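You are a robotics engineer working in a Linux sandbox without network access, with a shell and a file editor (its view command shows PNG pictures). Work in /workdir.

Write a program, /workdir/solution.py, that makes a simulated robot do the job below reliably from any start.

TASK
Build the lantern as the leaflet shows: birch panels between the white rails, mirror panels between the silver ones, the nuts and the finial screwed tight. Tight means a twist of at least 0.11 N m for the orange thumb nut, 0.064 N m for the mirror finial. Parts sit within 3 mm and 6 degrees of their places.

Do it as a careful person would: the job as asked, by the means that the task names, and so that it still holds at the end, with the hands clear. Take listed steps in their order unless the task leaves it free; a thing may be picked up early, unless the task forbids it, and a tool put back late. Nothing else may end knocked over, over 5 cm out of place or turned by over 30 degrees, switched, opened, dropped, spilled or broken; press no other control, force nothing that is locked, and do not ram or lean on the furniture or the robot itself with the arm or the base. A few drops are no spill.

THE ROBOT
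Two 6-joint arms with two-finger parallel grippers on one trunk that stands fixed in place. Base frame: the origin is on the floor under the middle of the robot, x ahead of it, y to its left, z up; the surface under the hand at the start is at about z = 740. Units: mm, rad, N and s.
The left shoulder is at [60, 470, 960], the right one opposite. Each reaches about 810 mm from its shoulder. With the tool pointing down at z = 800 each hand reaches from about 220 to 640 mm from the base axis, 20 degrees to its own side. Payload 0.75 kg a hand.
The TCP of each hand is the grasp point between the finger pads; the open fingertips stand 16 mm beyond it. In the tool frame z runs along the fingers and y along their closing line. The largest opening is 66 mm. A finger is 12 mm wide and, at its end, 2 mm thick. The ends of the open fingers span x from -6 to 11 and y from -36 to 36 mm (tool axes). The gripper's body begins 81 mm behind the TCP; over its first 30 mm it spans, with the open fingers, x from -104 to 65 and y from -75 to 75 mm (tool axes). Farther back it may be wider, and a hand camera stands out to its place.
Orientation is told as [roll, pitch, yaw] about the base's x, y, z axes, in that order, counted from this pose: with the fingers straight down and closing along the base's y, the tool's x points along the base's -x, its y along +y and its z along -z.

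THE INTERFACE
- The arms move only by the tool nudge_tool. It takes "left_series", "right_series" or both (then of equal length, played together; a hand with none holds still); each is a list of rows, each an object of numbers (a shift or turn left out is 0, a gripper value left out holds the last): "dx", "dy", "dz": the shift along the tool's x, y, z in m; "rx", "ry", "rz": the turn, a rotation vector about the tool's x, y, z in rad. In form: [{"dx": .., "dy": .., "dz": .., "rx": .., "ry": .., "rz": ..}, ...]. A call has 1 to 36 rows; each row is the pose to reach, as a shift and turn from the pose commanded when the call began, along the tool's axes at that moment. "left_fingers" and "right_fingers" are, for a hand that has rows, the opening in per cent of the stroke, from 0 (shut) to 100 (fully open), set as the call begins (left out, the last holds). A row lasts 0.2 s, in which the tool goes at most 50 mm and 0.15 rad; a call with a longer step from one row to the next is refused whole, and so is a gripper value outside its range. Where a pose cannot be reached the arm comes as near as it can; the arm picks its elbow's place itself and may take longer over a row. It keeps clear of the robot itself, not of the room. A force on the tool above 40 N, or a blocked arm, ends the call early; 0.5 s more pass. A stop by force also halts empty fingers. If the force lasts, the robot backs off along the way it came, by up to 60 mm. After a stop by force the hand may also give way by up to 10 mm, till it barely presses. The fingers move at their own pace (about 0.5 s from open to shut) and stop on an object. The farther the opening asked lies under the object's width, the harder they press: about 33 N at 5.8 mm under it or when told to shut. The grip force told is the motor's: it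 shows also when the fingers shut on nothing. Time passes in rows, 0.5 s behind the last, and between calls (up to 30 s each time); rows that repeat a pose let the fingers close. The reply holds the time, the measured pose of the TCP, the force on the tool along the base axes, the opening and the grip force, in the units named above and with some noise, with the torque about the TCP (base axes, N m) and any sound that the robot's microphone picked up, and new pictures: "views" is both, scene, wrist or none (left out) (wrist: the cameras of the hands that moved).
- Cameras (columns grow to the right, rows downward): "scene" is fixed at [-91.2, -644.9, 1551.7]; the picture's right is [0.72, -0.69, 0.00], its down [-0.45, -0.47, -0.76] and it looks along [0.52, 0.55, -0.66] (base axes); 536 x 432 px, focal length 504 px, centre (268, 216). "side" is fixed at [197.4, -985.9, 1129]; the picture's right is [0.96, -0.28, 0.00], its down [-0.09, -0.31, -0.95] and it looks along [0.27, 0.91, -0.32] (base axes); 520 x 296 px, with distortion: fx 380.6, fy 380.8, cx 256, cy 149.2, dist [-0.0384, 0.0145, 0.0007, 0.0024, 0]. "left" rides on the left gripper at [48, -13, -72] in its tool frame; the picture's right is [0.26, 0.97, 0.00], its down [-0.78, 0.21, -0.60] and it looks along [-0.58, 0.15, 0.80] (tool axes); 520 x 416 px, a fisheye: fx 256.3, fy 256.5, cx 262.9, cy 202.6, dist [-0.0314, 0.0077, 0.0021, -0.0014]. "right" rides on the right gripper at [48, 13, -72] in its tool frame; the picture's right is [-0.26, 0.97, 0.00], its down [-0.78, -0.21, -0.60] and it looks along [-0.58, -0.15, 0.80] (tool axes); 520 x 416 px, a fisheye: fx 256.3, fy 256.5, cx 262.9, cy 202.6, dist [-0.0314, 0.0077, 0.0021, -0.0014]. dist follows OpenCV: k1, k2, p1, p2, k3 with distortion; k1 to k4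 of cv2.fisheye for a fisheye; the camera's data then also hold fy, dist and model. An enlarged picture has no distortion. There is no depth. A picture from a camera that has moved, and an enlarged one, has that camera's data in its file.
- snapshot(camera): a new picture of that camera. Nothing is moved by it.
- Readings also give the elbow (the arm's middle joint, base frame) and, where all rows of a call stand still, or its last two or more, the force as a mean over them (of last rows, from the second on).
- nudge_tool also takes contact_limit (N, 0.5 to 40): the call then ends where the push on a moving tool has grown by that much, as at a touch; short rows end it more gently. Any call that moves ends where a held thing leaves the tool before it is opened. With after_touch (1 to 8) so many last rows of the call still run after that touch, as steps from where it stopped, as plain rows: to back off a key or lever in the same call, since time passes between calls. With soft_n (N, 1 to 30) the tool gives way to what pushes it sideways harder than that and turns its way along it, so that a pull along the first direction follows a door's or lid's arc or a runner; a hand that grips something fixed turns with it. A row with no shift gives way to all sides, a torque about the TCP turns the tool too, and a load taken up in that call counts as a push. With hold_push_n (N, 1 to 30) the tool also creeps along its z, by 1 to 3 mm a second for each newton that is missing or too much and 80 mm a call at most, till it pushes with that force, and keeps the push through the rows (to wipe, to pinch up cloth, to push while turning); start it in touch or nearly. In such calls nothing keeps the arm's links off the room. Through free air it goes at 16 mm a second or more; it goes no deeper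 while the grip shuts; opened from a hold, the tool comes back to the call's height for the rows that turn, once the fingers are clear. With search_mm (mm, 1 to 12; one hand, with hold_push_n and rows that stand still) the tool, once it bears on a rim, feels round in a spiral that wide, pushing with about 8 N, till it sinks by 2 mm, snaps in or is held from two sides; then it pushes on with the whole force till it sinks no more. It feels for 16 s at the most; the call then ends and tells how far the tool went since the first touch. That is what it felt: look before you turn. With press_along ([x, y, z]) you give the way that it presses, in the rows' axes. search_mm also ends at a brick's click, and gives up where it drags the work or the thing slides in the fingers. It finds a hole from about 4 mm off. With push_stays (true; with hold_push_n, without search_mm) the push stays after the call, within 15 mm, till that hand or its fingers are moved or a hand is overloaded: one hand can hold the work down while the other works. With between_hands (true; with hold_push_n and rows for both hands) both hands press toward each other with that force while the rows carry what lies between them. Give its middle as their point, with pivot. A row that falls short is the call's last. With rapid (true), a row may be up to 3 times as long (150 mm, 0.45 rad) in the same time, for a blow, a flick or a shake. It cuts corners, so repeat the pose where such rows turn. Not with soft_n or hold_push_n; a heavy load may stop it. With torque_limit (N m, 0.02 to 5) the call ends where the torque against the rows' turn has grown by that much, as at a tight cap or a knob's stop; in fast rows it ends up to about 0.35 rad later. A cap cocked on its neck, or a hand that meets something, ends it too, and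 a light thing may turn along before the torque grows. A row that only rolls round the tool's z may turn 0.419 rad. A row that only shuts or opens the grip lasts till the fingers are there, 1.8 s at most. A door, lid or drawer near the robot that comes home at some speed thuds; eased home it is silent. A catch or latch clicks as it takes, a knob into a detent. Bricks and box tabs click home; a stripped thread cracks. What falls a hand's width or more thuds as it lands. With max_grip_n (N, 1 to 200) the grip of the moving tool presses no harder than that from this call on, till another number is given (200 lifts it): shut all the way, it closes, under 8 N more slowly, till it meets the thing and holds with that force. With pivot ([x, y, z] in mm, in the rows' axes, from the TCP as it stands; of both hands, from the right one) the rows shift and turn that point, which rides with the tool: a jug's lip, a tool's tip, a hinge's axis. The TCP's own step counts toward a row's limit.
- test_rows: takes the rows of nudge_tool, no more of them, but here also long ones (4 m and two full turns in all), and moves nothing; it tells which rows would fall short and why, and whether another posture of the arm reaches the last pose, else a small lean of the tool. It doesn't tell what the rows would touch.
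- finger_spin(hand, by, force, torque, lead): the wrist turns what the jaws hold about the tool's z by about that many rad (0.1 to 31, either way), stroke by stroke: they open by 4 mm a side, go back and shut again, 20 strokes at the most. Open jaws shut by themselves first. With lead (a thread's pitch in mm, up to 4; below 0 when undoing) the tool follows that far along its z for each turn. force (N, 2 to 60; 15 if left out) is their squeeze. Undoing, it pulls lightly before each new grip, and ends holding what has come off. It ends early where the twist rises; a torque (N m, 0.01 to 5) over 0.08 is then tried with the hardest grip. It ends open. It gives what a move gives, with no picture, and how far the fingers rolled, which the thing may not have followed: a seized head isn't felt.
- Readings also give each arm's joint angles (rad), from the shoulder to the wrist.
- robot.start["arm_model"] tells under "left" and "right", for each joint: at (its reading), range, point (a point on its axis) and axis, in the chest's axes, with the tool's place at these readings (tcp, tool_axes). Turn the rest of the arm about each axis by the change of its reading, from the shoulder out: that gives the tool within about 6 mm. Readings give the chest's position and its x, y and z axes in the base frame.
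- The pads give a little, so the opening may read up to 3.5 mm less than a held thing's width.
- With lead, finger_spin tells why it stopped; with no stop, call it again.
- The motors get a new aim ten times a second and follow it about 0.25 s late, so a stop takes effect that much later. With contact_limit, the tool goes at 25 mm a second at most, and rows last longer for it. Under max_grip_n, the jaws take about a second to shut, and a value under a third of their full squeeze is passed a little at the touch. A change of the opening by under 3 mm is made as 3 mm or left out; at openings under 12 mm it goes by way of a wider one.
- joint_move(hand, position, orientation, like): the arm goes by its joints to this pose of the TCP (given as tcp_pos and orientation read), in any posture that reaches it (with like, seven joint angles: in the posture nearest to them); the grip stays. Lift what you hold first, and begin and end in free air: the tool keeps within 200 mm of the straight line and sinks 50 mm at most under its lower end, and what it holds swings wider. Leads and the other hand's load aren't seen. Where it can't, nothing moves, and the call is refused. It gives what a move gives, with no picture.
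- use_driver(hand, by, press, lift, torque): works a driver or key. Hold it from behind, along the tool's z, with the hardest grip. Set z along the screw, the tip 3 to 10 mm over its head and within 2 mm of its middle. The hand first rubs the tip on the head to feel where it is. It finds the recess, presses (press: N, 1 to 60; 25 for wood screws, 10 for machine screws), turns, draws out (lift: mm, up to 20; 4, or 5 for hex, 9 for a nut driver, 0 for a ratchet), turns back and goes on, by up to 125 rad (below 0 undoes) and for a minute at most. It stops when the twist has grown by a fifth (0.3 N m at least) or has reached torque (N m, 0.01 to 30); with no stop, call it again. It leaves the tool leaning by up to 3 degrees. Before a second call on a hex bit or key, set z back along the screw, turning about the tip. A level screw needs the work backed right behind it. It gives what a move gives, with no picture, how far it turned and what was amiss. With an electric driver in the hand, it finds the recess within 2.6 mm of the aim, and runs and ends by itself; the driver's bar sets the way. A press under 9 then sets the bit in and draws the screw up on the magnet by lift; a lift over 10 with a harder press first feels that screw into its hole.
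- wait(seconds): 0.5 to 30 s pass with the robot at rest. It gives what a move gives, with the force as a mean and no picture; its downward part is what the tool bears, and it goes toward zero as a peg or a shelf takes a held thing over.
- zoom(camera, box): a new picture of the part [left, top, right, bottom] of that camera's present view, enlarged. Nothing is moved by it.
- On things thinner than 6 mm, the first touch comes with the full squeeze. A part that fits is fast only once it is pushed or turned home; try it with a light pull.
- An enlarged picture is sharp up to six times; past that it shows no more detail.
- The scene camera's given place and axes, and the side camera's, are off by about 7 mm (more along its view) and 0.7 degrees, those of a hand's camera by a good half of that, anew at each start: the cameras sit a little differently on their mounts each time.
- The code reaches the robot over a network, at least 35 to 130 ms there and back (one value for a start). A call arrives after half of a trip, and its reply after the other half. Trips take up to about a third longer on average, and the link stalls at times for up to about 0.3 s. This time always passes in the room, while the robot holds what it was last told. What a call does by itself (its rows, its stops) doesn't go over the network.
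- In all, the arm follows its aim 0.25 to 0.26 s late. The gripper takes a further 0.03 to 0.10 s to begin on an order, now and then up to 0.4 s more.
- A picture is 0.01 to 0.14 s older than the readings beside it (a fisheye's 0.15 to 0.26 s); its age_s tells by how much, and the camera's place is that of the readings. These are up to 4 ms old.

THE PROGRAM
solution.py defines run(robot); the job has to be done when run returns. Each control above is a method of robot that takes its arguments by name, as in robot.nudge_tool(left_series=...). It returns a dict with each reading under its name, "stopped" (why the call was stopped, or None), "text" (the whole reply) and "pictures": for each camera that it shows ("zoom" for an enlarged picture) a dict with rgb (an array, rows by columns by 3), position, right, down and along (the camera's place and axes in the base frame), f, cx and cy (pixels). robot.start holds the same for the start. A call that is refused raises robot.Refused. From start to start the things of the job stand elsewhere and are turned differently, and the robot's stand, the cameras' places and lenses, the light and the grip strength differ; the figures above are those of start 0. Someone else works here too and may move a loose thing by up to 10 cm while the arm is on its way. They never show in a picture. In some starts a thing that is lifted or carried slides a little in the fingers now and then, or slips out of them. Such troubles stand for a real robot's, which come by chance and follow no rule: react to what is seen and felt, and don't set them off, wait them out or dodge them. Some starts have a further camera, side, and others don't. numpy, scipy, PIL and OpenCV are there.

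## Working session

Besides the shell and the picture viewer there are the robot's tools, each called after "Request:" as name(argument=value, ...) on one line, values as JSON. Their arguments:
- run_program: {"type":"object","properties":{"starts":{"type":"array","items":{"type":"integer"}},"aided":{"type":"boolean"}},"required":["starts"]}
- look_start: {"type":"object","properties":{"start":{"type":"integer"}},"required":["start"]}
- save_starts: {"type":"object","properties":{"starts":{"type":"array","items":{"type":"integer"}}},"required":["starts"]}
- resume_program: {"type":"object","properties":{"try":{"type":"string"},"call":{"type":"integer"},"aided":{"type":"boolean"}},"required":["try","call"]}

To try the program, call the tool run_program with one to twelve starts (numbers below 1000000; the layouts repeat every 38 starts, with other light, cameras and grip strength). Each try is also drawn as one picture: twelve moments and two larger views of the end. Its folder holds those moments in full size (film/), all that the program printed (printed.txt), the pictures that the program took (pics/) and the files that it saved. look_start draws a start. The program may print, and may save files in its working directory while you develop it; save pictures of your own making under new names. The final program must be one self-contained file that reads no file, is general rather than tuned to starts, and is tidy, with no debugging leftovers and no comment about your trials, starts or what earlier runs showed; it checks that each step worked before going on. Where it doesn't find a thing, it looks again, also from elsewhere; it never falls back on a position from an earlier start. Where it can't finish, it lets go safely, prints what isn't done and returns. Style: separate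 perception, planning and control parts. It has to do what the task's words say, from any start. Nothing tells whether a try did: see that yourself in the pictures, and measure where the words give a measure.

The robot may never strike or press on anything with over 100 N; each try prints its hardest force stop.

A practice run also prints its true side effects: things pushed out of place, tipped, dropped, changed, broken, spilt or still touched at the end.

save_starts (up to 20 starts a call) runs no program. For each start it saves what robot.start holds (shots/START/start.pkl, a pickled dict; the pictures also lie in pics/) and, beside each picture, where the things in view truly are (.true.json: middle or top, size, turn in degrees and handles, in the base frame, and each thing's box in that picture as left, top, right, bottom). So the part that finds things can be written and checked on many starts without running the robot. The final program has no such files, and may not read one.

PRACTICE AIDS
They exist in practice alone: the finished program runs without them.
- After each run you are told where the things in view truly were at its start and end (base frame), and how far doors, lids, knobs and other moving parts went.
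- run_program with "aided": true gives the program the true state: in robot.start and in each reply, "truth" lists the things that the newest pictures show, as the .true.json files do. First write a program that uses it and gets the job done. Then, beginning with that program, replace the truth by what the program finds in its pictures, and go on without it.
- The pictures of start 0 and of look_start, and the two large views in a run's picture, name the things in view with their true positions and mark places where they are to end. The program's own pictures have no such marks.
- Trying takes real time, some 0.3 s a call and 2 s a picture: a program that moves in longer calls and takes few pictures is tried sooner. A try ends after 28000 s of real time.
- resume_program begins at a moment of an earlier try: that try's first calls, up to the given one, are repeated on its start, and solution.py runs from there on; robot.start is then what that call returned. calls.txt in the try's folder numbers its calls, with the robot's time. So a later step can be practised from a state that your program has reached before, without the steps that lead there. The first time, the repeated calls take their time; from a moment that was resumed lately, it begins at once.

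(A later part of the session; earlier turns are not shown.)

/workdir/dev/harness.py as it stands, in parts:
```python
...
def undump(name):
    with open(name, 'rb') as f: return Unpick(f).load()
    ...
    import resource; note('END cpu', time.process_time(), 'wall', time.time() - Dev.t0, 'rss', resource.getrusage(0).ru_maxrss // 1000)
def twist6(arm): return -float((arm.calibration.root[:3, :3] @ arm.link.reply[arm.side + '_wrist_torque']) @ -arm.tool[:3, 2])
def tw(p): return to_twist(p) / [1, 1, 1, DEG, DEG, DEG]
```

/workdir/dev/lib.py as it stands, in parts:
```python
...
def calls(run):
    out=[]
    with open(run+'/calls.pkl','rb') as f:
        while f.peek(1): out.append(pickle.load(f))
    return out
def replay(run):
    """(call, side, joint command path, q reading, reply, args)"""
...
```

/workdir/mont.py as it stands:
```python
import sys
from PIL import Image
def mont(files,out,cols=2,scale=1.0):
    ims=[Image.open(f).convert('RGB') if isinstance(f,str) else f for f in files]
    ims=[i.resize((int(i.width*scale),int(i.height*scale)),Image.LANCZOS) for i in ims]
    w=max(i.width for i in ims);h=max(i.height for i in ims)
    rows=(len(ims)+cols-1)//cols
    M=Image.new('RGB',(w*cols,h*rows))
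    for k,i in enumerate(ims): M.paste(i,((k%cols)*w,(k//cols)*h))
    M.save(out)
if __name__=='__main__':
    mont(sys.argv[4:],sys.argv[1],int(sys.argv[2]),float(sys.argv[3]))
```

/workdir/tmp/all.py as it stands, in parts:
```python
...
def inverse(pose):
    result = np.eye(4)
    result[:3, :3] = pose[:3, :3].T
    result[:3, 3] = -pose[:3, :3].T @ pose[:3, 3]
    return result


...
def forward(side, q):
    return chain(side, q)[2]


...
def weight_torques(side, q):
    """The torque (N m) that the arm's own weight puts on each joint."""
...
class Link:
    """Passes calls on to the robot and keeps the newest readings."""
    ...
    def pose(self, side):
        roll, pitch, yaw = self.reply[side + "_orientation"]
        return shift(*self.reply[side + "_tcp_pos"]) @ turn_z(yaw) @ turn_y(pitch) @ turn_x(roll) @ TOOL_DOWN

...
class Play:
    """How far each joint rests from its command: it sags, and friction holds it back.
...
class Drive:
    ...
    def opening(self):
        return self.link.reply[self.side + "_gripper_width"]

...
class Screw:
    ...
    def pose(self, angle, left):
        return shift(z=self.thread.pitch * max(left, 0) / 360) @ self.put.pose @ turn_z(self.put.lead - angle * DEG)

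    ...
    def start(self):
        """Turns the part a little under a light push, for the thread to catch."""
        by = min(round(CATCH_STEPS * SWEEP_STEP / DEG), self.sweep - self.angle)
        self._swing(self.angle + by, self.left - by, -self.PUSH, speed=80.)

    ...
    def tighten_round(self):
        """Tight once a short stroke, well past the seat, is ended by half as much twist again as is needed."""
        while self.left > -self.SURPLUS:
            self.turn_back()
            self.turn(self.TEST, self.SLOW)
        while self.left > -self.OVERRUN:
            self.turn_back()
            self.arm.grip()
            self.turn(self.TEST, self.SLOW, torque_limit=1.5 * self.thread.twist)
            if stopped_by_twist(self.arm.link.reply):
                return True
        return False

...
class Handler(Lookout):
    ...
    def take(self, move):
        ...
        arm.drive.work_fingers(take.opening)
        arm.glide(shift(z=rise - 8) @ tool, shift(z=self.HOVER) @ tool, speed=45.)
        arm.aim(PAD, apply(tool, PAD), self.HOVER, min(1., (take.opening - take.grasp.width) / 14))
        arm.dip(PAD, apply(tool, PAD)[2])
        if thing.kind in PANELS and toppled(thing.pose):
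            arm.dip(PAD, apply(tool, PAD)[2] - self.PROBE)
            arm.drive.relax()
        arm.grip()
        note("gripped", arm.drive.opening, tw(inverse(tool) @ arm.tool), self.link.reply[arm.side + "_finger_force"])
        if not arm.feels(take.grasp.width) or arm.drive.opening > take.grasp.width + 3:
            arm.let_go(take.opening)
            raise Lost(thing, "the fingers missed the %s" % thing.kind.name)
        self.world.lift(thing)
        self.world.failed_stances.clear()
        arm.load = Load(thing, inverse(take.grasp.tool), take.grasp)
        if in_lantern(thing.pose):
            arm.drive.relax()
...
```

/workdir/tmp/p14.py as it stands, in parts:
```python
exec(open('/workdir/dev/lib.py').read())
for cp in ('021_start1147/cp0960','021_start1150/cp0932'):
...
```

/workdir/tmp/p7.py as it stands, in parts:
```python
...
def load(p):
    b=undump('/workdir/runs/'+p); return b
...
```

View /workdir/tmp/a.png

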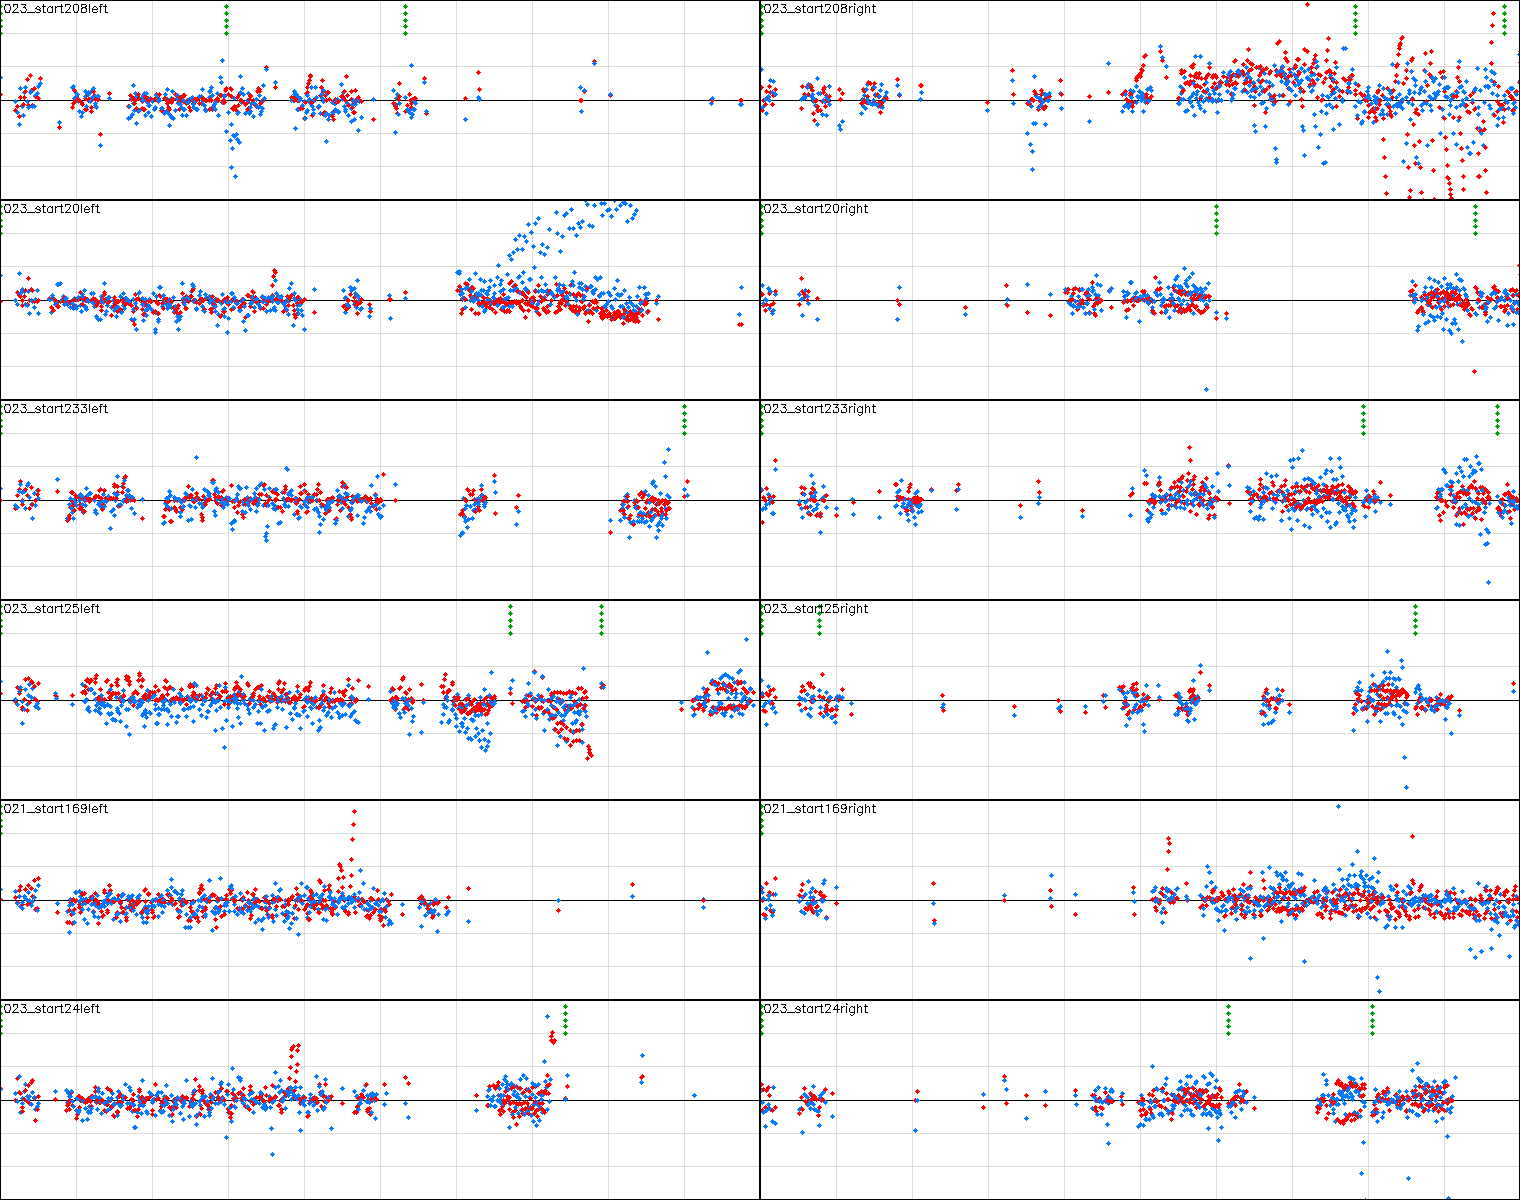

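```bash
cd /workdir && OMP_NUM_THREADS=1 python3 - <<'E'
exec(open('dev/lib.py').read())
np.set_printoptions(precision=3,suppress=True,linewidth=190)
R=replay('runs/023_start208')
for n,s,Q,q,r,a in R:
    if 488<=n<=529 and s=='right':
        print(n,len(Q),'max',Q.max(0)[[1]],'min',Q.min(0)[[2,4]],'end',Q[-1],np.round((q-Q[-1]-Play.SAG*weight_torques(s,q))*1e3),r['right_force'])
import pickle
print({k:[j['range'] for j in v['joints']] if 'joints' in v else v for k,v in pickle.load(open(glob.glob('shots/0/start.pkl')[0],'rb'))['arm_model'].items()})
E
awk '($1>=486 && $1<=512)' runs/023_start208/log.txt | grep -v "anchor" | cut -c1-170 | sed 's/  */ /g'
```

```text
488 5 max [0.801] min [0.954 1.026] end [ 0.693  0.782  0.954  0.425  1.065 -1.052] [ 2. 16.  1.  1. -4. -2.] [9.2, 9.0, -2.7]
489 14 max [0.77] min [0.865 0.998] end [ 0.712  0.669  0.865  0.39   1.232 -0.943] [ 2. 23. -3. -1.  5.  1.] [3.3, 2.6, -5.1]
490 11 max [0.798] min [0.588 1.106] end [ 0.732  0.742  0.741 -0.14   1.106  0.21 ] [ -2.  20. -10.   5.   6.  -6.] [14.0, 12.0, 0.9]
492 10 max [0.816] min [0.757 0.837] end [ 0.732  0.816  0.972 -0.162  0.837  0.251] [ -1. -16.  -1.   3.   0.   0.] [-1.3, -1.4, 2.2]
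495 4 max [0.773] min [0.986 0.814] end [ 0.704  0.761  1.009 -0.149  0.814  0.207] [  6.  21. -12.  -4.   7.   6.] [11.3, 10.5, -1.8]
496 1 max [0.782] min [0.983 0.821] end [ 0.7    0.782  0.983 -0.152  0.821  0.213] [ 6.  0.  7.  4.  3. -3.] [-9.5, -7.2, -2.1]
497 1 max [0.782] min [0.978 0.825] end [ 0.698  0.782  0.978 -0.148  0.825  0.21 ] [ 7.  0.  7.  3.  6. -1.] [-9.7, -6.2, -2.6]
498 1 max [0.807] min [0.973 0.83 ] end [ 0.697  0.807  0.973 -0.145  0.83   0.209] [  7. -24.  12.   2.  -0.  -1.] [-7.2, -4.4, 2.0]
499 1 max [0.783] min [0.967 0.83 ] end [ 0.696  0.783  0.967 -0.143  0.83   0.208] [7. 1. 9. 3. 9. 0.] [-7.1, -5.4, -3.1]
500 1 max [0.811] min [0.961 0.839] end [ 0.695  0.811  0.961 -0.14   0.839  0.208] [  7. -20.  10.   3.   5.  -0.] [-10.1, -7.7, 0.7]
501 1 max [0.791] min [0.954 0.844] end [ 0.694  0.791  0.954 -0.137  0.844  0.208] [ 8.  1. 10.  2.  7. -0.] [-8.1, -5.6, -3.6]
502 1 max [0.817] min [0.947 0.851] end [ 0.692  0.817  0.947 -0.135  0.851  0.208] [  9. -22.  15.  -0.   1.  -0.] [-12.3, -10.0, 1.7]
503 1 max [0.795] min [0.941 0.853] end [ 0.691  0.795  0.941 -0.135  0.853  0.208] [ 9.  1. 10.  5.  8. -1.] [-9.7, -6.3, -2.3]
504 1 max [0.821] min [0.951 0.86 ] end [ 0.69   0.821  0.951 -0.13   0.86   0.206] [ 10. -16.  -2.   2.   3.  -0.] [-11.5, -7.4, 1.4]
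505 1 max [0.805] min [0.938 0.863] end [ 0.688  0.805  0.938 -0.127  0.863  0.206] [10.  5.  3.  8.  9. -9.] [-8.7, -6.0, -2.9]
506 1 max [0.809] min [0.928 0.872] end [ 0.685  0.809  0.928 -0.119  0.872  0.197] [13. -0. 13.  0.  0.  1.] [-8.8, -6.4, -3.4]
507 1 max [0.809] min [0.921 0.872] end [ 0.683  0.809  0.921 -0.119  0.872  0.198] [13. -0.  4.  2. 12. -2.] [-10.9, -7.3, -3.0]
508 1 max [0.833] min [0.925 0.884] end [ 0.696  0.833  0.925 -0.117  0.884  0.196] [  2. -25.   5.  -2.   0.   2.] [-2.8, -1.3, 3.0]
509 5 max [0.859] min [0.93  0.884] end [ 0.698  0.859  0.93  -0.119  0.884  0.198] [  1. -25.   8.  -0. -12.  -0.] [2.9, 1.4, 1.9]
510 3 max [0.809] min [0.963 0.759] end [ 0.707  0.787  1.038 -0.164  0.759  0.227] [-1. 15. -9.  4.  2.  0.] [10.4, 8.6, -1.7]
511 1 max [0.802] min [1.029 0.762] end [ 0.707  0.802  1.029 -0.159  0.762  0.227] [-0. -1.  1. -0. -1.  0.] [-4.4, -3.8, -0.7]
512 1 max [0.802] min [1.029 0.762] end [ 0.707  0.802  1.029 -0.159  0.762  0.227] [-0. -1.  1. -0. -1.  0.] [-2.2, -2.6, -0.2]
513 1 max [0.801] min [1.03 0.76] end [ 0.707  0.801  1.03  -0.16   0.76   0.227] [ 0.  0. -1.  0.  0. -0.] [-2.2, -1.9, -0.1]
514 6 max [0.78] min [0.957 0.773] end [ 0.707  0.738  0.957 -0.142  0.877  0.202] [ 1. 14. 12. -1. -1.  5.] [0.8, 1.0, -4.3]
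515 1 max [0.738] min [0.957 0.877] end [ 0.707  0.738  0.957 -0.142  0.877  0.202] [ 1. 10. 11. -6.  0.  6.] [1.4, 0.4, -3.7]
527 11 max [0.728] min [0.929 0.913] end [ 0.435 -0.158  1.895  0.004  1.298 -0.005] [15.  2. -1. -4. -6. 17.] [6.4, 2.7, 0.0]
529 1 max [-0.156] min [1.896 1.291] end [ 0.449 -0.156  1.896 -0.     1.291  0.01 ] [12.  0. -0.  0. -1. 13.] [0.1, -0.3, 0.6]
{'left': {'at': [0.72658, 0.19548, 0.0, 1.45648, -0.00087, 1.50604, 0.72292], 'range': [[-3.05433, 3.05433], [-1.81514, 1.22173], [0.0, 0.0], [0.03491, 3.10669], [-3.05433, 3.05433], [-1.8326, 2.19911], [-3.05433, 3.05433]], 'point': [[60.0, 470.0, -48.0], [60.0, 470.0, 0.0], [60.0, 470.0, 0.0], [147.2, 392.5, 282.7], [296.2, 260.0, 266.5], [370.7, 193.8, 258.3], [369.5, 195.0, 153.6]], 'axis': [[0.0, 0.0, -1.0], [0.6644, 0.7474, 0.0], [0.0, 0.0, 0.0], [0.6644, 0.7474, 0.0], [-0.7449, 0.6622, 0.0812], [0.6644, 0.7473, 0.0009], [0.0118, -0.0118, 0.9999]], 'slides': [False, False, False, False, False, False, False], 'tcp': [368.4, 196.2, 58.6], 'tool_axes': [[-0.9999, 0.0029, 0.0111], [0.0031, 0.9999, 0.0117], [-0.011, 0.0118, -0.9999]]}, 'right': {'at': [0.79116, 0.44488, 0.0, 1.26048, 0.00227, 1.45403, 0.78645], 'range': [[-3.05433, 3.05433], [-1.81514, 1.22173], [0.0, 0.0], [0.03491, 3.10669], [-3.05433, 3.05433], [-1.8326, 2.19911], [-3.05433, 3.05433]], 'point': [[60.0, -470.0, -48.1], [60.0, -470.0, 0.0], [60.0, -470.0, 0.0], [188.5, -340.0, 245.2], [327.9, -199.0, 218.4], [397.6, -128.5, 204.9], [396.1, -129.7, 100.2]], 'axis': [[0.0, 0.0, 1.0], [-0.7112, 0.703, 0.0], [0.0, 0.0, 0.0], [-0.7112, 0.703, 0.0], [0.6967, 0.7047, -0.1341], [-0.7109, 0.7033, 0.0023], [-0.0141, -0.011, -0.9998]], 'slides': [False, False, False, False, False, False, False], 'tcp': [394.8, -130.7, 5.2], 'tool_axes': [[-0.9999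, -0.0036, 0.0134], [-0.0037, 0.9999, -0.0109], [-0.0133, -0.011, -0.9999]]}}
 486 685.6 gripped 3.90 [ 0.25 -0.28 -1.11 -0.27 0.72 -0.16] 33.20
 490 694.2 travel right 7 3.84 True
 490 694.2 watch [np.float64(0.4), np.float64(-1.7), np.float64(-1.7), np.float64(-1.8), np.float64(-1.9)] -inf
 491 697.4 travel left 5 4.28 True
 494 699.9 held mirror panel 0.75 113 [ 0.71 0.7 -1.35] [ 0.32 -0.56 -0.49] [0.32 0.41 0.19]
 495 701.7 aim right [-2.87 0. -1.91] 11.48
 496 702.5 aim right [-1.13 0. -1.2 ] 12.40
 497 703.3 aim right [-0.9 0. -1.26] 13.92
 498 704.0 aim right [-0.57 0. -1.28] 13.26
 499 704.8 aim right [-0.85 0. -1.44] 15.24
 500 705.5 aim right [-0.53 0. -1.48] 12.37
 501 706.3 aim right [-0.93 0. -1.72] 13.83
 502 707.1 aim right [-0.72 0. -1.46] 12.50
 503 707.8 aim right [-0.73 0. -0.75] 14.33
 504 708.6 aim right [-1.45 0. -1.14] 9.32
 505 709.3 aim right [-1.61 0. -1.63] 9.22
 506 710.1 aim right [-1.63 0. -1.62] 9.37
 507 710.8 aim right [-0.45 0. -1.01] 13.60
 509 713.2 PECK mirror panel (0, 0) [-2.36 2.77 -7.04] [ 2.84 -0.91 -0.48]
 510 714.3 lower 12.80 [ 2.04 0.11 -0.31] [-0.37 -0.24 -0.21] [10.4, 8.6, -1.7]
```

```bash
cd /workdir && OMP_NUM_THREADS=1 python3 - <<'E'
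exec(open('dev/lib.py').read())
C={c[0]:c for c in calls('runs/023_start20')}
L=Link.__new__(Link)
def T(n): L.reply=C[n][3]; return L.pose('right')
for a,b in ((997,999),(997,1003),(1031,1029),(998,1000)):
    print(tw(inverse(T(a))@T(b)), T(b)[:3,3]-T(a)[:3,3])
print(T(999)[:3,:3])
b=undump('runs/023_start20/cp0502.pkl')
print([(t.kind.name,t.pose[:3,3]) for t in b.world.things if not t.placed])
b=undump('runs/023_start20/cp0524.pkl')
print([(t.kind.name,t.pose[:3,3]) for t in b.world.things if not t.placed])
E
cat src/n_look.py; sed -n 1,253p src/d_kit.py | grep -n -i -A14 "def candle\|def roof\|^CANDLE\|^ROOF" | head -70
```

```text
[ 5.66  5.95 -3.66 -0.65  0.25 -0.68] [-7.6  4.8  0.3]
[ 6.01  6.07 -2.46 -0.36  0.14 -0.78] [-7.3  5.  -0.9]
[ 3.54  5.77 -3.29 -0.32  0.3  -0.43] [-5.6  4.9  1.1]
[-0.48 -0.42  0.87 -0.11  0.06 -0.  ] [ 0.3  0.9 -0.5]
[[-0.84 -0.17  0.51]
 [-0.14  0.98  0.11]
 [-0.52  0.03 -0.85]]


# ======================================================================
# The job: looking for parts and at them
# ======================================================================

class Lookout(Bench):
    """Finds the parts, and measures them on the mat, in the hand and in their places."""

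    SURVEY = {"right": ((-110, -30), (-110, -200), (-110, -380), (90, -380), (90, -200), (90, -30)),
              "left": ((-110, 30), (-110, 200), (-110, 350), (90, 350), (90, 200), (90, 30))}
    TABLE = box((-220, 200), (-490, 430), (0,))
    OFF_TABLE = box((-900, -235), (-900, 900), (-50, 200))
    # The merits at which a fallen part counts as found: the longer the search, the less is asked.
    SURE, LIKELY, MAYBE = 1.3, 1.15, 1.02
    # The rounds of a survey: the camera's distance, its swing (degrees), an offset of the spots, and that merit.
    ROUNDS = ((340, 0, 0, LIKELY), (270, 25, 45, LIKELY), (290, -25, -45, MAYBE))

    def missing(self):
        things = self.world.things + [arm.load.thing for arm in self.arms.values() if arm.load]
        return Counter(KIT) - Counter(thing.kind for thing in things)

    def look_over(self, arm, spots, distance, swing=0.):
        views = []
        for spot in spots:
            q = look_posture(arm.room(alone=True), spot, distance, swing, -5 * DEG)
            if q is not None:
                self.go(arm, q, opening=STROKE, rest=1)
                views.append(arm.wide_view())
                self.anchor(views[-1])
        return views

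    def strike_out(self, views):
        """Forgets the loose parts that the views show to be gone."""
        for thing in [thing for kind in KIT for thing in self.world.loose(kind)]:
            among = [self.renewed(view).among(self.world.solids([thing])) for view in views]
            result = fit_resting(thing.kind, thing.pose, among, 2., rests_flat(thing.kind, thing.pose))
            note("still", thing.kind.name, result.match, result.count) if result.match < 0.5 and result.count else None
            if result.count > 100 and result.match < 0.35:
                self.world.things.remove(thing)

    def take_stock(self, views, region, least_fallen=None):
        """Adds the missing parts that the views show in a region, with fallen ones if a merit is given for them."""
        views, world = [self.renewed(view) for view in views], self.world
        keep("stock", views=views, region=region, wanted=self.missing(), things=world.things, root=self.calibration.root, truth=Dev.truth)
        among = [view.among(world.parts()) for view in views]
        taken = Solids.join([world.parts(), Solids.of([world.from_robot(self.OFF_TABLE)])])
        for kind, pose in find_things(among, region, self.missing(), taken, least_fallen):
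            world.things.append(Thing(kind, pose))
            if kind in STANDS and not least_fallen:
                world.things.append(Thing(STANDS[kind], pose))
        note("missing", {kind.name: count for kind, count in self.missing().items()})

    def survey(self, views=(), fallen=True):
        """Looks over the whole table, again from elsewhere while something is missing."""
        views = list(views)
        for distance, swing, offset, merit in self.ROUNDS:
            for side, arm in self.arms.items():
                spots = self.world.from_robot([(x + offset / 2, y + offset, 0) for x, y in self.SURVEY[side]])
                views += self.look_over(arm, spots, distance, swing * DEG)
            if fallen:
                self.strike_out(views[-16:])
            self.take_stock(views[-16:], self.world.from_robot(self.TABLE), merit if fallen else None)
            if not self.missing():
                break

    def search(self, place, merits=(SURE, LIKELY)):
        """Looks round a place for what is missing, from farther afield for each merit."""
        arm = min(self.arms.values(), key=lambda arm: np.linalg.norm(place - self.calibration.shoulder(arm.side)))
        views, middle = [], np.r_[place[:2], 0]
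        for merit, (radius, turn, swing) in zip(merits, ((80., 0, 0), (125., 45, 25))):
            if self.missing():
                views += self.look_over(arm, middle + corners(4, radius, 0., turn * DEG), 280., swing * DEG)
                self.take_stock(views, middle + box((-2, 2), (-2, 2), (0,)) * radius, merit)

    def check_on(self, arm, thing):
        """Measures a loose part with the camera of the hand that is about to take it."""
        kind = thing.kind
        if any(sits_in(slot, thing.pose) for slot in self.world.slots):
            if self.check_place(thing, 0.35) is None:
                raise Lost(thing, "the %s isn't in its slot" % kind.name)
            thing.pose = levelled(thing.pose, FLOOR)
            return
        view = arm.close_view(apply(thing.pose, kind.skin * [1.1, 1.1, 1])).among(self.world.solids([thing]))
        result = fit_seen(kind, thing.pose, view)
        note("seen", kind.name, result.match, result.worst, result.count, tw(inverse(thing.pose) @ result.pose))
        keep("seen", views=[view], kind=kind, pose=result.pose, guess=thing.pose)
        if result.match < 0.45 or result.count < 20 or result.worst < 0.2 and not upright(thing.pose):
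            raise Lost(thing, "the %s isn't where it was" % kind.name)
        thing.pose = levelled(result.pose) if upright(result.pose) else result.pose

    def close_views(self, thing):
        """Both cameras' enlarged views of a part. At the lantern they take that in too, and are anchored on it."""
        points, views = apply(thing.pose, thing.kind.skin * [1.2, 1.2, 1.1]), []
        if in_lantern(thing.pose):
            points = np.vstack([points] + [other.solids.points for other in self.world.placed()])
            self.calibration.allow_slip()
        for arm in self.arms.values():
            view = arm.close_view(points)
            if in_lantern(thing.pose):
                self.anchor(view, thing)
            views.append(view.among(self.world.solids([thing])))
        return views

    def check_load(self, arm, reference):
        """Measures how a part sits in a hand, where it may have slid from a reference pose."""
        thing = arm.load.thing
        thing.pose = arm.held
        views = self.close_views(thing)
        result = fit_held(thing.kind, arm.tool, slid(reference, arm.load.in_hand), views)
        note("held", thing.kind.name, result.match, result.count, result.pose[:3, 3] - arm.held[:3, 3], tw(inverse(arm.held) @ result.pose)[3:], np.sqrt(np.diag(result.cov))[:3])
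        keep("held", views=views, kind=thing.kind, pose=result.pose, guess=arm.held, tool=arm.tool)
        if result.match > 0.4 and result.count > 15:
            arm.load = arm.load._replace(in_hand=inverse(arm.tool) @ result.pose)

    def check_place(self, thing, least_match=0.45):
        """Measures a part that has been let go. Returns its pose, or None if it isn't about where it should be."""
        views = self.close_views(thing)
        result = fit_placed(thing.kind, thing.pose, views)
        note("placed", thing.kind.name, result.match, result.count, tw(inverse(thing.pose) @ result.pose), np.sqrt(np.diag(result.cov))[:3])
        keep("placed", views=views, kind=thing.kind, pose=result.pose, guess=thing.pose)
        return result.pose if result.match > least_match and result.count > 15 else None
124:def candle_kind():
125-    radius, top = 22., 52.4
126-    shape = ([prism(24, radius, 0, top), prism(6, 5.5, top, 74)],
127-             [circle(radius, top, 0, 36), circle(radius, 0, 0, 36)], [dict(radius=radius, low=2, high=top - 2)])
128-    grasps = [grasp for z, cost in ((28, 0.), (35, 0.3), (41, 1.3), (45, 2.5))
129-              for grasp in grasps_at((0, 0, z), 2 * radius, cost=cost)]
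130-    grasps += lying_grasps(26, 2 * radius, 12.)
131-    return Kind("candle", shape, 0, grasps, top, box((0,), (-1, 0, 1), (61, 64, 67)))
132-
133-
134-def post_kind():
135-    radius, top = 8., 94.5
136-    shape = ([prism(16, radius, 0, top)], [circle(radius, top, 1), circle(-3.2, top, 1, 16), circle(radius, 0)],
137-             [dict(radius=radius, low=2, high=top - 2)])
138-    grasps = [*grasps_at((0, 0, 70), 2 * radius), *grasps_at((0, 0, 82), 2 * radius, cost=0.8),
--
171:def roof_kind():
172-    eaves, ridge = corners(6, 52.1, 8.5, 30 * DEG), corners(6, 13.9, 28.6, 30 * DEG)
173-    knob, knob_top = 11.8, 39.8
174-    hulls = [np.vstack([eaves, eaves - [0, 0, 3], ridge]), prism(6, 43., 0, 5.5, 30 * DEG),
175-             prism(16, knob, 28.6, knob_top), prism(6, 3., knob_top, 48.5)]
176-    edges = [polygon(eaves, step=5.), circle(knob, knob_top)]
177-    edges += [line(low, high, np.cross((0, 0, 1), low), 0, 5.) for low, high in zip(eaves, ridge)]
178-    return Kind("roof", (hulls, edges, [dict(radius=knob, low=30, high=39)]), 6,
179-                grasps_at((0, 0, 0), 2 * knob, (0, 15, 30, 45), floor=30.))
180-
181-
182-def nut_kind():
183-    radius, top = 10.75, 14.5
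184-    shape = ([np.vstack([prism(24, radius, 0, top), corners(12, 4.5, 20.5)])],
185-             [circle(radius, top, 0, 36), circle(radius, 0, 0, 36)],
--
200:CANDLE, POST, FRAME, ROOF, NUT, FINIAL = (make() for make in
201-                                          (candle_kind, post_kind, frame_kind, roof_kind, nut_kind, finial_kind))
202-BIRCH, MIRROR = panel_kind("birch panel", box((-1, 1), range(-20, 21, 5), (91,))), panel_kind("mirror panel")
203-PANELS = (BIRCH, MIRROR)
204-HOLDER_TOP = 10.5
205-HOLDER = Model([box((-10, 10), (-23, 23), (0, HOLDER_TOP))], [polygon(rectangle(10, 23, HOLDER_TOP))])
206-PEG = Model([prism(8, 4.5, 0, 21)], [circle(4.5, 21)])
207-# What keeps a part upright on the mat, and stays there.
208-STANDS = {POST: PEG, BIRCH: HOLDER, MIRROR: HOLDER}
209-KIT = {CANDLE: 1, POST: 6, BIRCH: 3, MIRROR: 3, FRAME: 1, NUT: 3, ROOF: 1, FINIAL: 1}
210-
211-FLOOR = 15.8
212-POST_TOP = FLOOR + 94.8
213-FRAME_TOP = POST_TOP + 8.5
214:ROOF_FOOT = FRAME_TOP - 5.5
215-KNOB_TOP, STUD_TOP = ROOF_FOOT + 39.8, ROOF_FOOT + 48.5
216-
217-# A place for a part: its pose there, the turns that do as well, and the way out as steps aside (along
218-# the part's x) and up. If something takes the part in, `mouth` is the height of the part's underside
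219-# where the two first meet. `skews` are the angles by which a hand may stand askew there, and `slacks`
220-# the poses, each with a cost, from which the part slides home by itself. `on` is the kind of part that
221-# carries the place, if that isn't the base, and `cost` what it costs to leave a part there for a while.
222-Place = namedtuple("Place", "kind pose turns way mouth skews slacks on cost",
223-                   defaults=[None, (0.,), [(np.eye(4), 0.)], None, 2.])
224-SLOT_SLACKS = [(shift(z=rise) @ turn_z(yaw * DEG) @ turn_y(-inward * DEG), rise / 3 + inward + 1.5 * abs(yaw))
225-               for rise, inward, yaw in ((0, 0, 0), (3, 0, 0), (6, 0, 0), (5, 1.5, 0), (6, 3, 0), (7, 4, 0),
226-                                         (7, 4, 1), (7, 4, -1), (7, 5, 0))]
227-SLOT_WAY = [(0, RAIL_TOP - FLOOR + 10), (15, RAIL_TOP - FLOOR + 10), (15, POST_TOP - FLOOR + 16)]
228-Traceback (most recent call last):
  File "<stdin>", line 9, in <module>
AttributeError: 'Model' object has no attribute 'name'
```

```bash
cd /workdir && OMP_NUM_THREADS=1 python3 - <<'E'
exec(open('dev/lib.py').read())
np.set_printoptions(precision=2,suppress=True,linewidth=190)
for run,side,rngs in (('023_start20','left',((645,650),(664,682),(715,722))),('023_start20','right',((582,592),(921,932)))):
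  R=replay('runs/'+run)
  for n,s,Q,q,r,a in R:
    if any(lo<=n<=hi for lo,hi in rngs) and s==side:
        T=forward(s,q); tq=np.array(r[s+'_wrist_torque'])
        print(n,len(Q),np.round(Q[-1],2),np.round((q-Q[-1]-Play.SAG*weight_torques(s,q))*1e3),'tq',tq,'z %.2f'%(tq@T[:3,2]),r[s+'_gripper_width'],r[s+'_finger_force'],'T' if 'torque_limit' in a else '')
E
sed -n 182,199p src/d_kit.py; grep -n "def go" -A28 src/m_start.py
```

```text
645 14 [ 0.59  0.89  0.79  0.5   1.69 -2.03] [ -1. -25.  16.   4.  -8.   0.] tq [-0.33 -0.14  0.1 ] z 0.10 19.2 32.8 
646 11 [ 0.78  0.31  1.79  0.1   0.36 -0.21] [-1. 15. -7. -6.  3. 11.] tq [0.09 0.19 0.  ] z -0.05 33.2 0.0 
647 14 [ 0.59  0.89  0.79  0.5   1.69 -2.03] [ -1. -23.  15.   5.  -6.  -0.] tq [-0.25 -0.19  0.11] z 0.07 19.8 33.2 
648 11 [ 0.78  0.31  1.79  0.1   0.36 -0.21] [ -3.  13.  -4.  16.   2. -15.] tq [ 0.1   0.18 -0.02] z -0.02 33.8 0.1 
649 14 [ 0.59  0.89  0.79  0.5   1.69 -2.03] [ -1. -24.  17.   4.  -9.   1.] tq [-0.25 -0.16  0.13] z 0.05 20.2 32.9 
650 11 [ 0.78  0.31  1.79  0.1   0.36 -0.21] [-0. 13. -9. -9.  6. 13.] tq [0.1  0.19 0.03] z -0.07 33.2 0.1 
664 11 [ 0.78  0.32  1.8   0.1   0.36 -0.21] [-4. 13. -7.  6.  7. -6.] tq [0.1  0.18 0.04] z -0.07 33.8 0.1 
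665 14 [ 0.59  0.89  0.8   0.5   1.68 -2.04] [ -1. -20.   7.   5.  -1.  -1.] tq [-0.28 -0.18  0.09] z 0.10 20.2 32.8 
666 11 [ 0.78  0.32  1.8   0.1   0.36 -0.21] [ -3.  12.  -4.  13.   4. -13.] tq [0.08 0.22 0.02] z -0.08 33.2 0.1 
667 14 [ 0.59  0.89  0.8   0.5   1.68 -2.04] [ -1. -20.   9.   5.  -1.   1.] tq [-0.3  -0.17  0.12] z 0.08 20.0 32.8 
668 11 [ 0.78  0.32  1.8   0.1   0.36 -0.21] [-3. 13. -7.  0.  5.  7.] tq [0.07 0.16 0.05] z -0.08 33.0 0.0 
669 14 [ 0.59  0.9   0.8   0.5   1.68 -2.04] [ -1. -26.  18.   6.  -7.   1.] tq [-0.13 -0.15  0.15] z -0.03 19.5 33.3 
670 11 [ 0.78  0.32  1.8   0.1   0.35 -0.21] [ -3.  15. -11.   9.  10. -10.] tq [ 0.1   0.18 -0.01] z -0.03 33.5 0.1 
671 10 [ 0.57  0.58  1.39  0.64  1.08 -1.65] [  5. -22.  11.   2. -10.  13.] tq [-0.05 -0.19  0.25] z -0.10 19.5 32.9 
672 8 [ 0.78  0.32  1.8   0.1   0.35 -0.21] [ -1.  14. -10.  -5.   8.   8.] tq [ 0.09  0.17 -0.03] z -0.01 33.5 0.0 
673 12 [ 0.64  0.42  1.67  0.64  0.66 -1.22] [  5. -18.   7.  -9. -11.  20.] tq [-0.01 -0.15  0.14] z -0.03 19.5 32.8 
674 7 [ 0.78  0.32  1.8   0.1   0.35 -0.21] [-1. 12. -5. -4.  1.  2.] tq [0.13 0.18 0.03] z -0.05 33.5 0.2 
675 12 [ 0.64  0.42  1.67  0.64  0.66 -1.22] [  4. -17.   6.  -4.  -8.  18.] tq [-0.01 -0.22  0.16] z -0.01 20.0 33.2 
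676 7 [ 0.78  0.32  1.8   0.1   0.35 -0.21] [-1. 12. -3. -5. -3.  8.] tq [0.   0.04 0.01] z -0.03 34.0 0.1 
677 1 [ 0.78  0.32  1.8   0.1   0.35 -0.21] [ -0.  11.  -2. -12.  -3.  16.] tq [0.07 0.02 0.06] z -0.03 19.5 33.1 
678 12 [ 0.64  0.42  1.67  0.64  0.66 -1.22] [  4. -16.   4. -11.  -4.  27.] tq [ 0.04 -0.22  0.22] z -0.06 20.0 32.8 T
679 7 [ 0.78  0.32  1.8   0.1   0.35 -0.21] [ -1.  14.  -8. -10.   8.  13.] tq [0.07 0.2  0.02] z -0.08 34.0 0.2 
680 1 [ 0.78  0.32  1.8   0.1   0.35 -0.21] [ -0.  14.  -8. -16.   8.  18.] tq [0.02 0.   0.07] z -0.05 19.5 32.7 
681 12 [ 0.64  0.42  1.67  0.64  0.66 -1.22] [  3. -17.   8.  -4. -10.  18.] tq [-0.02 -0.26  0.2 ] z -0.02 20.0 32.8 T
682 7 [ 0.78  0.32  1.8   0.1   0.35 -0.21] [-1. 13. -6. -9.  1. 15.] tq [0.12 0.18 0.  ] z -0.03 33.0 0.0 
715 7 [ 0.78  0.32  1.8   0.1   0.35 -0.21] [-3. 13. -6.  2.  3.  1.] tq [0.05 0.15 0.04] z -0.08 33.2 0.0 
716 1 [ 0.78  0.32  1.8   0.1   0.35 -0.21] [-3. 12. -5. -4.  3.  4.] tq [ 0.07 -0.05  0.07] z -0.01 19.2 32.8 
717 12 [ 0.64  0.42  1.67  0.64  0.66 -1.22] [  0. -15.   6.   3.  -5.  11.] tq [ 0.05 -0.26  0.23] z -0.04 20.2 32.9 T
718 7 [ 0.78  0.32  1.8   0.1   0.35 -0.21] [ -3.  15. -11.   3.  10.   1.] tq [0.09 0.15 0.05] z -0.07 33.2 0.1 
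719 1 [ 0.78  0.32  1.8   0.1   0.35 -0.21] [ -4.  14. -10.  -2.   8.   4.] tq [ 0.11 -0.05  0.11] z -0.02 19.5 32.8 
720 12 [ 0.64  0.42  1.67  0.64  0.66 -1.22] [  2. -18.   8.  -1. -10.  16.] tq [-0.01 -0.18  0.24] z -0.10 20.2 32.8 T
721 7 [ 0.78  0.32  1.8   0.1   0.35 -0.21] [-2. 12. -6. -7.  3.  9.] tq [0.03 0.1  0.02] z -0.05 33.2 0.0 
722 1 [ 0.78  0.32  1.8   0.1   0.35 -0.21] [-3. 12. -5. -4.  3.  6.] tq [-0.01  0.29 -0.17] z 0.00 19.5 33.0 
582 10 [ 0.69  1.    0.56  0.47  1.3  -1.12] [  1. -14.   4.  -3.  -5.   3.] tq [ 0.01 -0.2  -0.04] z -0.07 33.2 0.0 
583 13 [ 0.97  0.93  0.7  -0.47  1.18  1.08] [ -4. -15.  -1.   9.   2.  -3.] tq [0.34 0.   0.1 ] z 0.09 19.5 32.7 
584 10 [ 0.69  1.    0.56  0.47  1.3  -1.12] [  1. -10.  -5.  -3.   3.   2.] tq [ 0.15 -0.1  -0.08] z 0.01 33.5 0.1 
585 10 [ 0.89  0.76  1.02 -0.25  0.83  0.48] [ -3. -18.   5.   8.  -4.  -4.] tq [0.31 0.08 0.09] z 0.08 19.5 33.4 
586 9 [ 0.69  1.    0.57  0.47  1.3  -1.12] [  1. -10.  -6.  -3.   3.   4.] tq [ 0.03 -0.14 -0.06] z -0.02 33.5 0.1 
587 11 [ 0.76  0.74  1.    0.28  0.87 -0.59] [ -2.  17.  -8.   5.   6. -30.] tq [-0.04  0.19  0.36] z -0.23 20.0 32.8 
588 6 [ 0.69  1.    0.57  0.47  1.3  -1.12] [  1. -18.  13.  -1.  -9.  -1.] tq [ 0.   -0.16 -0.09] z -0.00 33.0 0.0 
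589 11 [ 0.76  0.74  1.    0.28  0.87 -0.59] [ -2.  19. -10.   8.   6. -46.] tq [-0.14  0.24  0.39] z -0.24 19.5 33.1 
590 6 [ 0.69  1.    0.57  0.47  1.3  -1.12] [  1. -10.  -6.  -5.   3.   6.] tq [ 0.03 -0.14 -0.08] z -0.00 33.5 0.1 
591 1 [ 0.69  1.    0.57  0.47  1.3  -1.12] [  1.  -8. -10.  -2.   7.   0.] tq [ 0.19 -0.22 -0.17] z 0.02 20.2 33.0 
592 11 [ 0.76  0.74  1.    0.28  0.87 -0.59] [ -65.  227. -413.  168.  405. -505.] tq [ 0.05 -0.24 -0.31] z 0.15 20.2 32.8 T
921 4 [ 0.93  0.96  0.56  0.16  1.63 -1.84] [ -1. -25.  21.   1. -13.   3.] tq [ 0.2  -0.09 -0.05] z 0.01 33.2 0.1 
922 6 [ 0.92  0.81  0.81  0.16  1.42 -1.33] [  0.  20. -16.   0.  14.  -1.] tq [-0.07  0.23  0.03] z 0.01 19.5 32.4 
923 6 [ 0.93  0.96  0.56  0.16  1.63 -1.84] [ -2. -24.  15.  -0.  -7.   6.] tq [ 0.19 -0.06 -0.01] z -0.02 33.5 0.0 
924 11 [ 0.92  0.81  0.81  0.16  1.42 -1.33] [ -2.  14.  -7.   3.   7. -13.] tq [-0.22  0.32  0.17] z -0.10 20.2 32.7 
925 6 [ 0.93  0.96  0.56  0.16  1.63 -1.84] [ -1. -19.   5.  -3.  -1.   3.] tq [ 0.18 -0.06 -0.06] z 0.03 33.2 0.0 
926 11 [ 0.92  0.81  0.81  0.16  1.42 -1.33] [ -2.  14.  -7.   4.   7. -41.] tq [-0.14  0.22  0.41] z -0.36 19.5 33.0 
927 6 [ 0.93  0.96  0.56  0.16  1.63 -1.84] [ -3. -22.  13.   0.  -8.   3.] tq [ 0.17  0.   -0.05] z 0.03 33.5 0.2 
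928 1 [ 0.93  0.96  0.56  0.16  1.63 -1.84] [ -2. -22.  12.  -2.  -8.   1.] tq [-0.07  0.14  0.03] z -0.01 20.2 32.8 
929 11 [ 0.92  0.81  0.81  0.16  1.42 -1.33] [  0.  17. -14.   2.  12. -44.] tq [-0.15  0.22  0.38] z -0.33 19.5 33.2 T
930 6 [ 0.93  0.96  0.56  0.16  1.63 -1.84] [ -2. -26.  22.   4. -13.   1.] tq [ 0.16 -0.07 -0.03] z 0.00 33.5 0.0 
931 1 [ 0.93  0.96  0.56  0.16  1.63 -1.84] [ -1. -21.  12.   1.  -8.  -3.] tq [ 0.04  0.05 -0.03] z 0.03 20.2 32.9 
932 11 [ 0.92  0.81  0.81  0.16  1.42 -1.33] [  -1.  125. -219.    3.  191. -482.] tq [ 0.24 -0.12 -0.22] z 0.17 20.2 32.5 T
def nut_kind():
    radius, top = 10.75, 14.5
    shape = ([np.vstack([prism(24, radius, 0, top), corners(12, 4.5, 20.5)])],
             [circle(radius, top, 0, 36), circle(radius, 0, 0, 36)],
             [dict(radius=radius, low=1, high=top - 1, step=2.)])
    grasps = grasps_at((0, 0, 0), 21., tilts=(0, 10, 20, 30, 35, 40, 45, 50, 60, 70), floor=2.)
    grasps = [*grasps, *lying_grasps(7, 21., 8.)]
    return Kind("nut", shape, 0, grasps, top, box((0,), (-2, 0, 2), (18, 19)), Thread(1., 2130, 0.11, FULL_GRIP))


def finial_kind():
    half, top = 12.2, 23.
    edges = [polygon(rectangle(half, half, top), step=2.), polygon(rectangle(12, 12, 0), step=6.)]
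    edges += uprights(rectangle(12, 12, 0), 0, top, 3.)
    shape = [box((-half, half), (-half, half), (0, top))], edges
    return Kind("finial", shape, 4, grasps_at((0, 0, 9), 24., floor=3.), thread=Thread(0.8, 2130, 0.064, 8.))


39:    def go(self, arm, q, then=(), **options):
40-        """Takes an arm to a posture. The other gives way if it bars that, or the tool's poses after it."""
41-        room = arm.room()
42-        if any(room.elbow_room(tool) < 15 for tool in (self.calibration.tool(arm.side, q), *then)):
43-            self.park(arm.other)
44-        try:
45-            arm.travel(q, **options)
46-        except Blocked:
47-            self.park(arm.other)
48-            arm.travel(q, **options)
49-
50-    def wake(self):
51-        for arm in self.arms.values():
52-            arm.drive.restart(self.parking(arm))
53-
54-    def spot_base(self, arm):
55-        """Looks for the base from high up. Returns the view, and the base's pose in it."""
56-        for swing, reach, tilt in ((52, 520, 20), (35, 500, 15), (70, 540, 25), (50, 400, 10), (52, 600, 35)):
57-            arm.drive.follow([self.high_posture(arm.side, swing, reach, tilt)], opening=STROKE, rest=2)
58-            view = arm.wide_view()
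59-            view.cov = np.zeros((6, 6))
60-            base = find_base(view, 0.)
61-            if base is not None:
62-                return view, base
63-        raise Trouble("the base isn't to be seen")
64-
65-    def adopt_base(self, view, base):
66-        """Makes the base's axes the world's, with the long rods where the model has them."""
67-        view = copy.copy(view)
```

```bash
cd /workdir && grep -l "refused" runs/02*/log.txt; grep -n "^def " src/a_geometry.py src/g_finding.py src/e_vision.py | cut -c1-150; grep -n "def fit_seen" -A32 src/*.py | cut -d- -f3- ; grep -n "def pickup" -A22 src/*.py | cut -d- -f3-; grep -n "def levelled" -A8 src/*.py| cut -d- -f3-; grep -n "def turns\|def twins\|folds" src/*.py
```

```text
src/a_geometry.py:24:def shift(x=0., y=0., z=0.):
src/a_geometry.py:28:def turn_x(angle):
src/a_geometry.py:33:def turn_y(angle):
src/a_geometry.py:38:def turn_z(angle):
src/a_geometry.py:43:def from_twist(twist):
src/a_geometry.py:49:def to_twist(pose):
src/a_geometry.py:59:def inverse(pose):
src/a_geometry.py:66:def adjoint(pose):
src/a_geometry.py:74:def carry(pose, cov):
src/a_geometry.py:80:def spread(shifts, turns):
src/a_geometry.py:85:def apply(pose, points):
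src/a_geometry.py:89:def blend(start, end, share):
src/a_geometry.py:93:def gap(a, b):
src/a_geometry.py:99:def heading(vector):
src/a_geometry.py:103:def levelled(pose, height=None):
src/a_geometry.py:108:def at_height(pose, height):
src/a_geometry.py:112:def corners(count, radius, z, start=0.):
src/a_geometry.py:117:def prism(count, radius, low, high, start=0.):
src/a_geometry.py:121:def box(xs, ys, zs):
src/a_geometry.py:125:def surface(hull, step=5.):
src/g_finding.py:13:def upright(pose):
src/g_finding.py:17:def toppled(pose):
src/g_finding.py:21:def rests_flat(kind, pose):
src/g_finding.py:26:def may_overhang(kind):
src/g_finding.py:31:def overhead(view, height, xs, ys):
src/g_finding.py:41:def base_candidates(view, level):
src/g_finding.py:67:def find_base(view, level):
src/g_finding.py:75:def long_rods_swapped(views):
src/g_finding.py:87:def white_sides(views):
src/g_finding.py:99:def find_mount(side, pictures):
src/g_finding.py:112:def edge_maps(views, height, xs, ys):
src/g_finding.py:129:def outline_scores(maps, outline, step):
src/g_finding.py:142:def standing_candidates(kind, views, region, count):
src/g_finding.py:158:def edge_field(views, xs, ys, zs):
src/g_finding.py:182:def attitudes(kind, step):
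src/g_finding.py:192:def probes(kind, pose):
src/g_finding.py:203:def fallen_candidates(kind, views, region, count):
src/g_finding.py:228:def resting_cov(kind, pose, doubt, flat):
src/g_finding.py:237:def fit_resting(kind, guess, views, doubt, flat):
src/g_finding.py:245:def find_standing(kind, views, region, count):
src/g_finding.py:259:def flattened(kind, pose):
src/g_finding.py:269:def fit_fallen(kind, guess, views):
src/g_finding.py:278:def borne(kind, pose, known):
src/g_finding.py:285:def find_fallen(kind, views, region, count, known, least):
src/g_finding.py:298:def whiteness(panel, views):
src/g_finding.py:310:def panel_seen(pose, views, wanted):
src/g_finding.py:317:def right_way_round(kind, pose, views):
src/g_finding.py:330:def find_things(views, region, wanted, known, least_fallen):
src/g_finding.py:357:def fit_seen(kind, guess, view):
src/g_finding.py:373:def look_alikes(kind, pose):
src/g_finding.py:382:def slid(reference, in_hand):
src/g_finding.py:389:def fit_held(kind, tool, in_hand, views):
src/g_finding.py:397:def fit_placed(kind, guess, views):
src/e_vision.py:123:def visible_edges(model, pose, view):
src/e_vision.py:131:def best_twist(traces, cov):
src/e_vision.py:150:def worst_share(normals, met):
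src/e_vision.py:155:def fit(model, guess, cov, views):
src/e_vision.py:204:def better(first, second):
src/e_vision.py:209:def best_fit(fits):
src/e_vision.py:213:def fit_again(first, model, guesses, cov, views):
src/g_finding.py:357:def fit_seen(kind, guess, view):
    """Fits a resting part as one camera sees it: the camera's own error goes into the part's pose."""
    exact = copy.copy(view)
    exact.cov = spread(0.05, 0.02)

    def fit_near(pose, may_be_flat):
        cov = resting_cov(kind, pose, 3., may_be_flat and rests_flat(kind, pose))
        return fit(kind, pose, cov + carry(inverse(pose) @ view.pose, view.cov), [exact])

    result = fit_near(guess, True)
    if result.match < 0.7:
        guesses = [shift(*aside) @ guess for aside in corners(6, 6., 0.)] + look_alikes(kind, guess)
        result = better(result, best_fit(fit_near(pose, not may_overhang(kind)) for pose in guesses))
    return result._replace(pose=right_way_round(kind, result.pose, [view])) if kind is NUT else result


def look_alikes(kind, pose):
    """Other poses that a part may have at the same spot: from afar, a nut looks the same standing and lying."""
    if kind is not NUT:
        return []
    spot = shift(*apply(pose, (0, 0, kind.length / 2))[:2], apply(pose, kind.skin)[:, 2].min())
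    turns = [np.eye(4)] + [turn_z(yaw * DEG) @ turn_y(np.pi / 2) for yaw in range(0, 180, 20)]
    return [flattened(kind, spot @ kind.resting(turn) @ shift(z=kind.middle[2] - kind.length / 2)) for turn in turns]


def slid(reference, in_hand):
    """The pose in the hand nearest to a given one that a part can slide to between the pads from a reference."""
    pads = shift(*PAD)
    twist = to_twist(inverse(pads) @ in_hand @ inverse(reference) @ pads)
    return pads @ from_twist(twist * [1, 0, 1, 0, 1, 0]) @ inverse(pads) @ reference


def fit_held(kind, tool, in_hand, views):
src/i_grasps.py:191:def pickup(kind, pose):
    """Where a loose part is, as a place to take it from. A panel may be taken askew from its holder."""
    place = Place(kind, pose, kind.lying_turns if toppled(pose) else kind.turns, [(0, 50)])
    if kind in PANELS and not toppled(pose):
        if in_lantern(pose):
            return place._replace(way=SLOT_WAY)
        return place._replace(way=[(0, 36)], skews=np.array([0, -4, 4, -8, 8]) * DEG)
    return place._replace(way=[(0, max(30., ROD_TOPS[0] + 5 - pose[2, 3]))]) if in_lantern(pose) else place


def best_leg(rooms, starts, goals, leeway, limit):
    """The move to one of some goals that leaves the least to do."""
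    best = None
    for goal in goals:
        best = plan_move(rooms, starts, goal, leeway, best.cost - 0.3 if best else limit) or best
    return best


def goals_before(rooms, stops, goals, limit):
    """Those of some stops from which a goal can be reached, as goals themselves, the nearest to the end first."""
    legs = [best_leg(rooms, {None: pickup(stop.kind, stop.pose)}, goals, TO_TAKE, limit - stop.cost) for stop in stops]
    goals = [Goal(stop, stop.cost + leg.cost) for stop, leg in zip(stops, legs) if leg]
    return sorted(goals, key=lambda goal: goal.to_go)
src/a_geometry.py:103:def levelled(pose, height=None):
    """A pose set upright, and at another height if one is given."""
    return shift(*pose[:2, 3], pose[2, 3] if height is None else height) @ turn_z(heading(pose[:2, 0]))


def at_height(pose, height):
    return shift(z=height - pose[2, 3]) @ pose


src/d_kit.py:83:    def __init__(self, name, shape, folds, grasps, length=None, top_mark=None, thread=None):
src/d_kit.py:85:        self.name, self.folds, self.length, self.top_mark, self.thread = name, folds, length, top_mark, thread
src/d_kit.py:88:        self.turns = [turn_z(2 * np.pi * k / (folds or 24)) for k in range(folds or 24)]
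src/g_finding.py:149:    for yaw in np.arange(0, 2 * np.pi / kind.folds, 2 * step / radius) if kind.folds else [0.]:
src/g_finding.py:184:    folds = 6 if kind is FRAME else kind.folds
src/g_finding.py:186:        rolls = max(1, round(30 * np.sin(tilt) / folds)) if folds else 1
src/g_finding.py:187:        yaws = np.arange(0, 2 * np.pi / (1 if tilt else folds or 360), min(1.6 * step / kind.span, 15 * DEG))
src/g_finding.py:188:        for roll, yaw in itertools.product(np.arange(rolls) / rolls / (folds or 1), yaws):
src/i_grasps.py:66:    period = round(count / kind.folds) if kind.folds else 1
src/i_grasps.py:147:    yaws = np.arange(0, 360 / kind.folds, 30) * DEG if kind.folds else [0.]
src/i_grasps.py:171:    off, period = inverse(seat.pose) @ pose, 2 * np.pi / (seat.kind.folds or 360)
src/l_arm.py:216:        angle = self.angle % (360 // self.kind.folds) if self.kind.folds else 0
src/l_arm.py:252:        if not (self.tighten_square() if self.kind.folds else self.tighten_round()):
```

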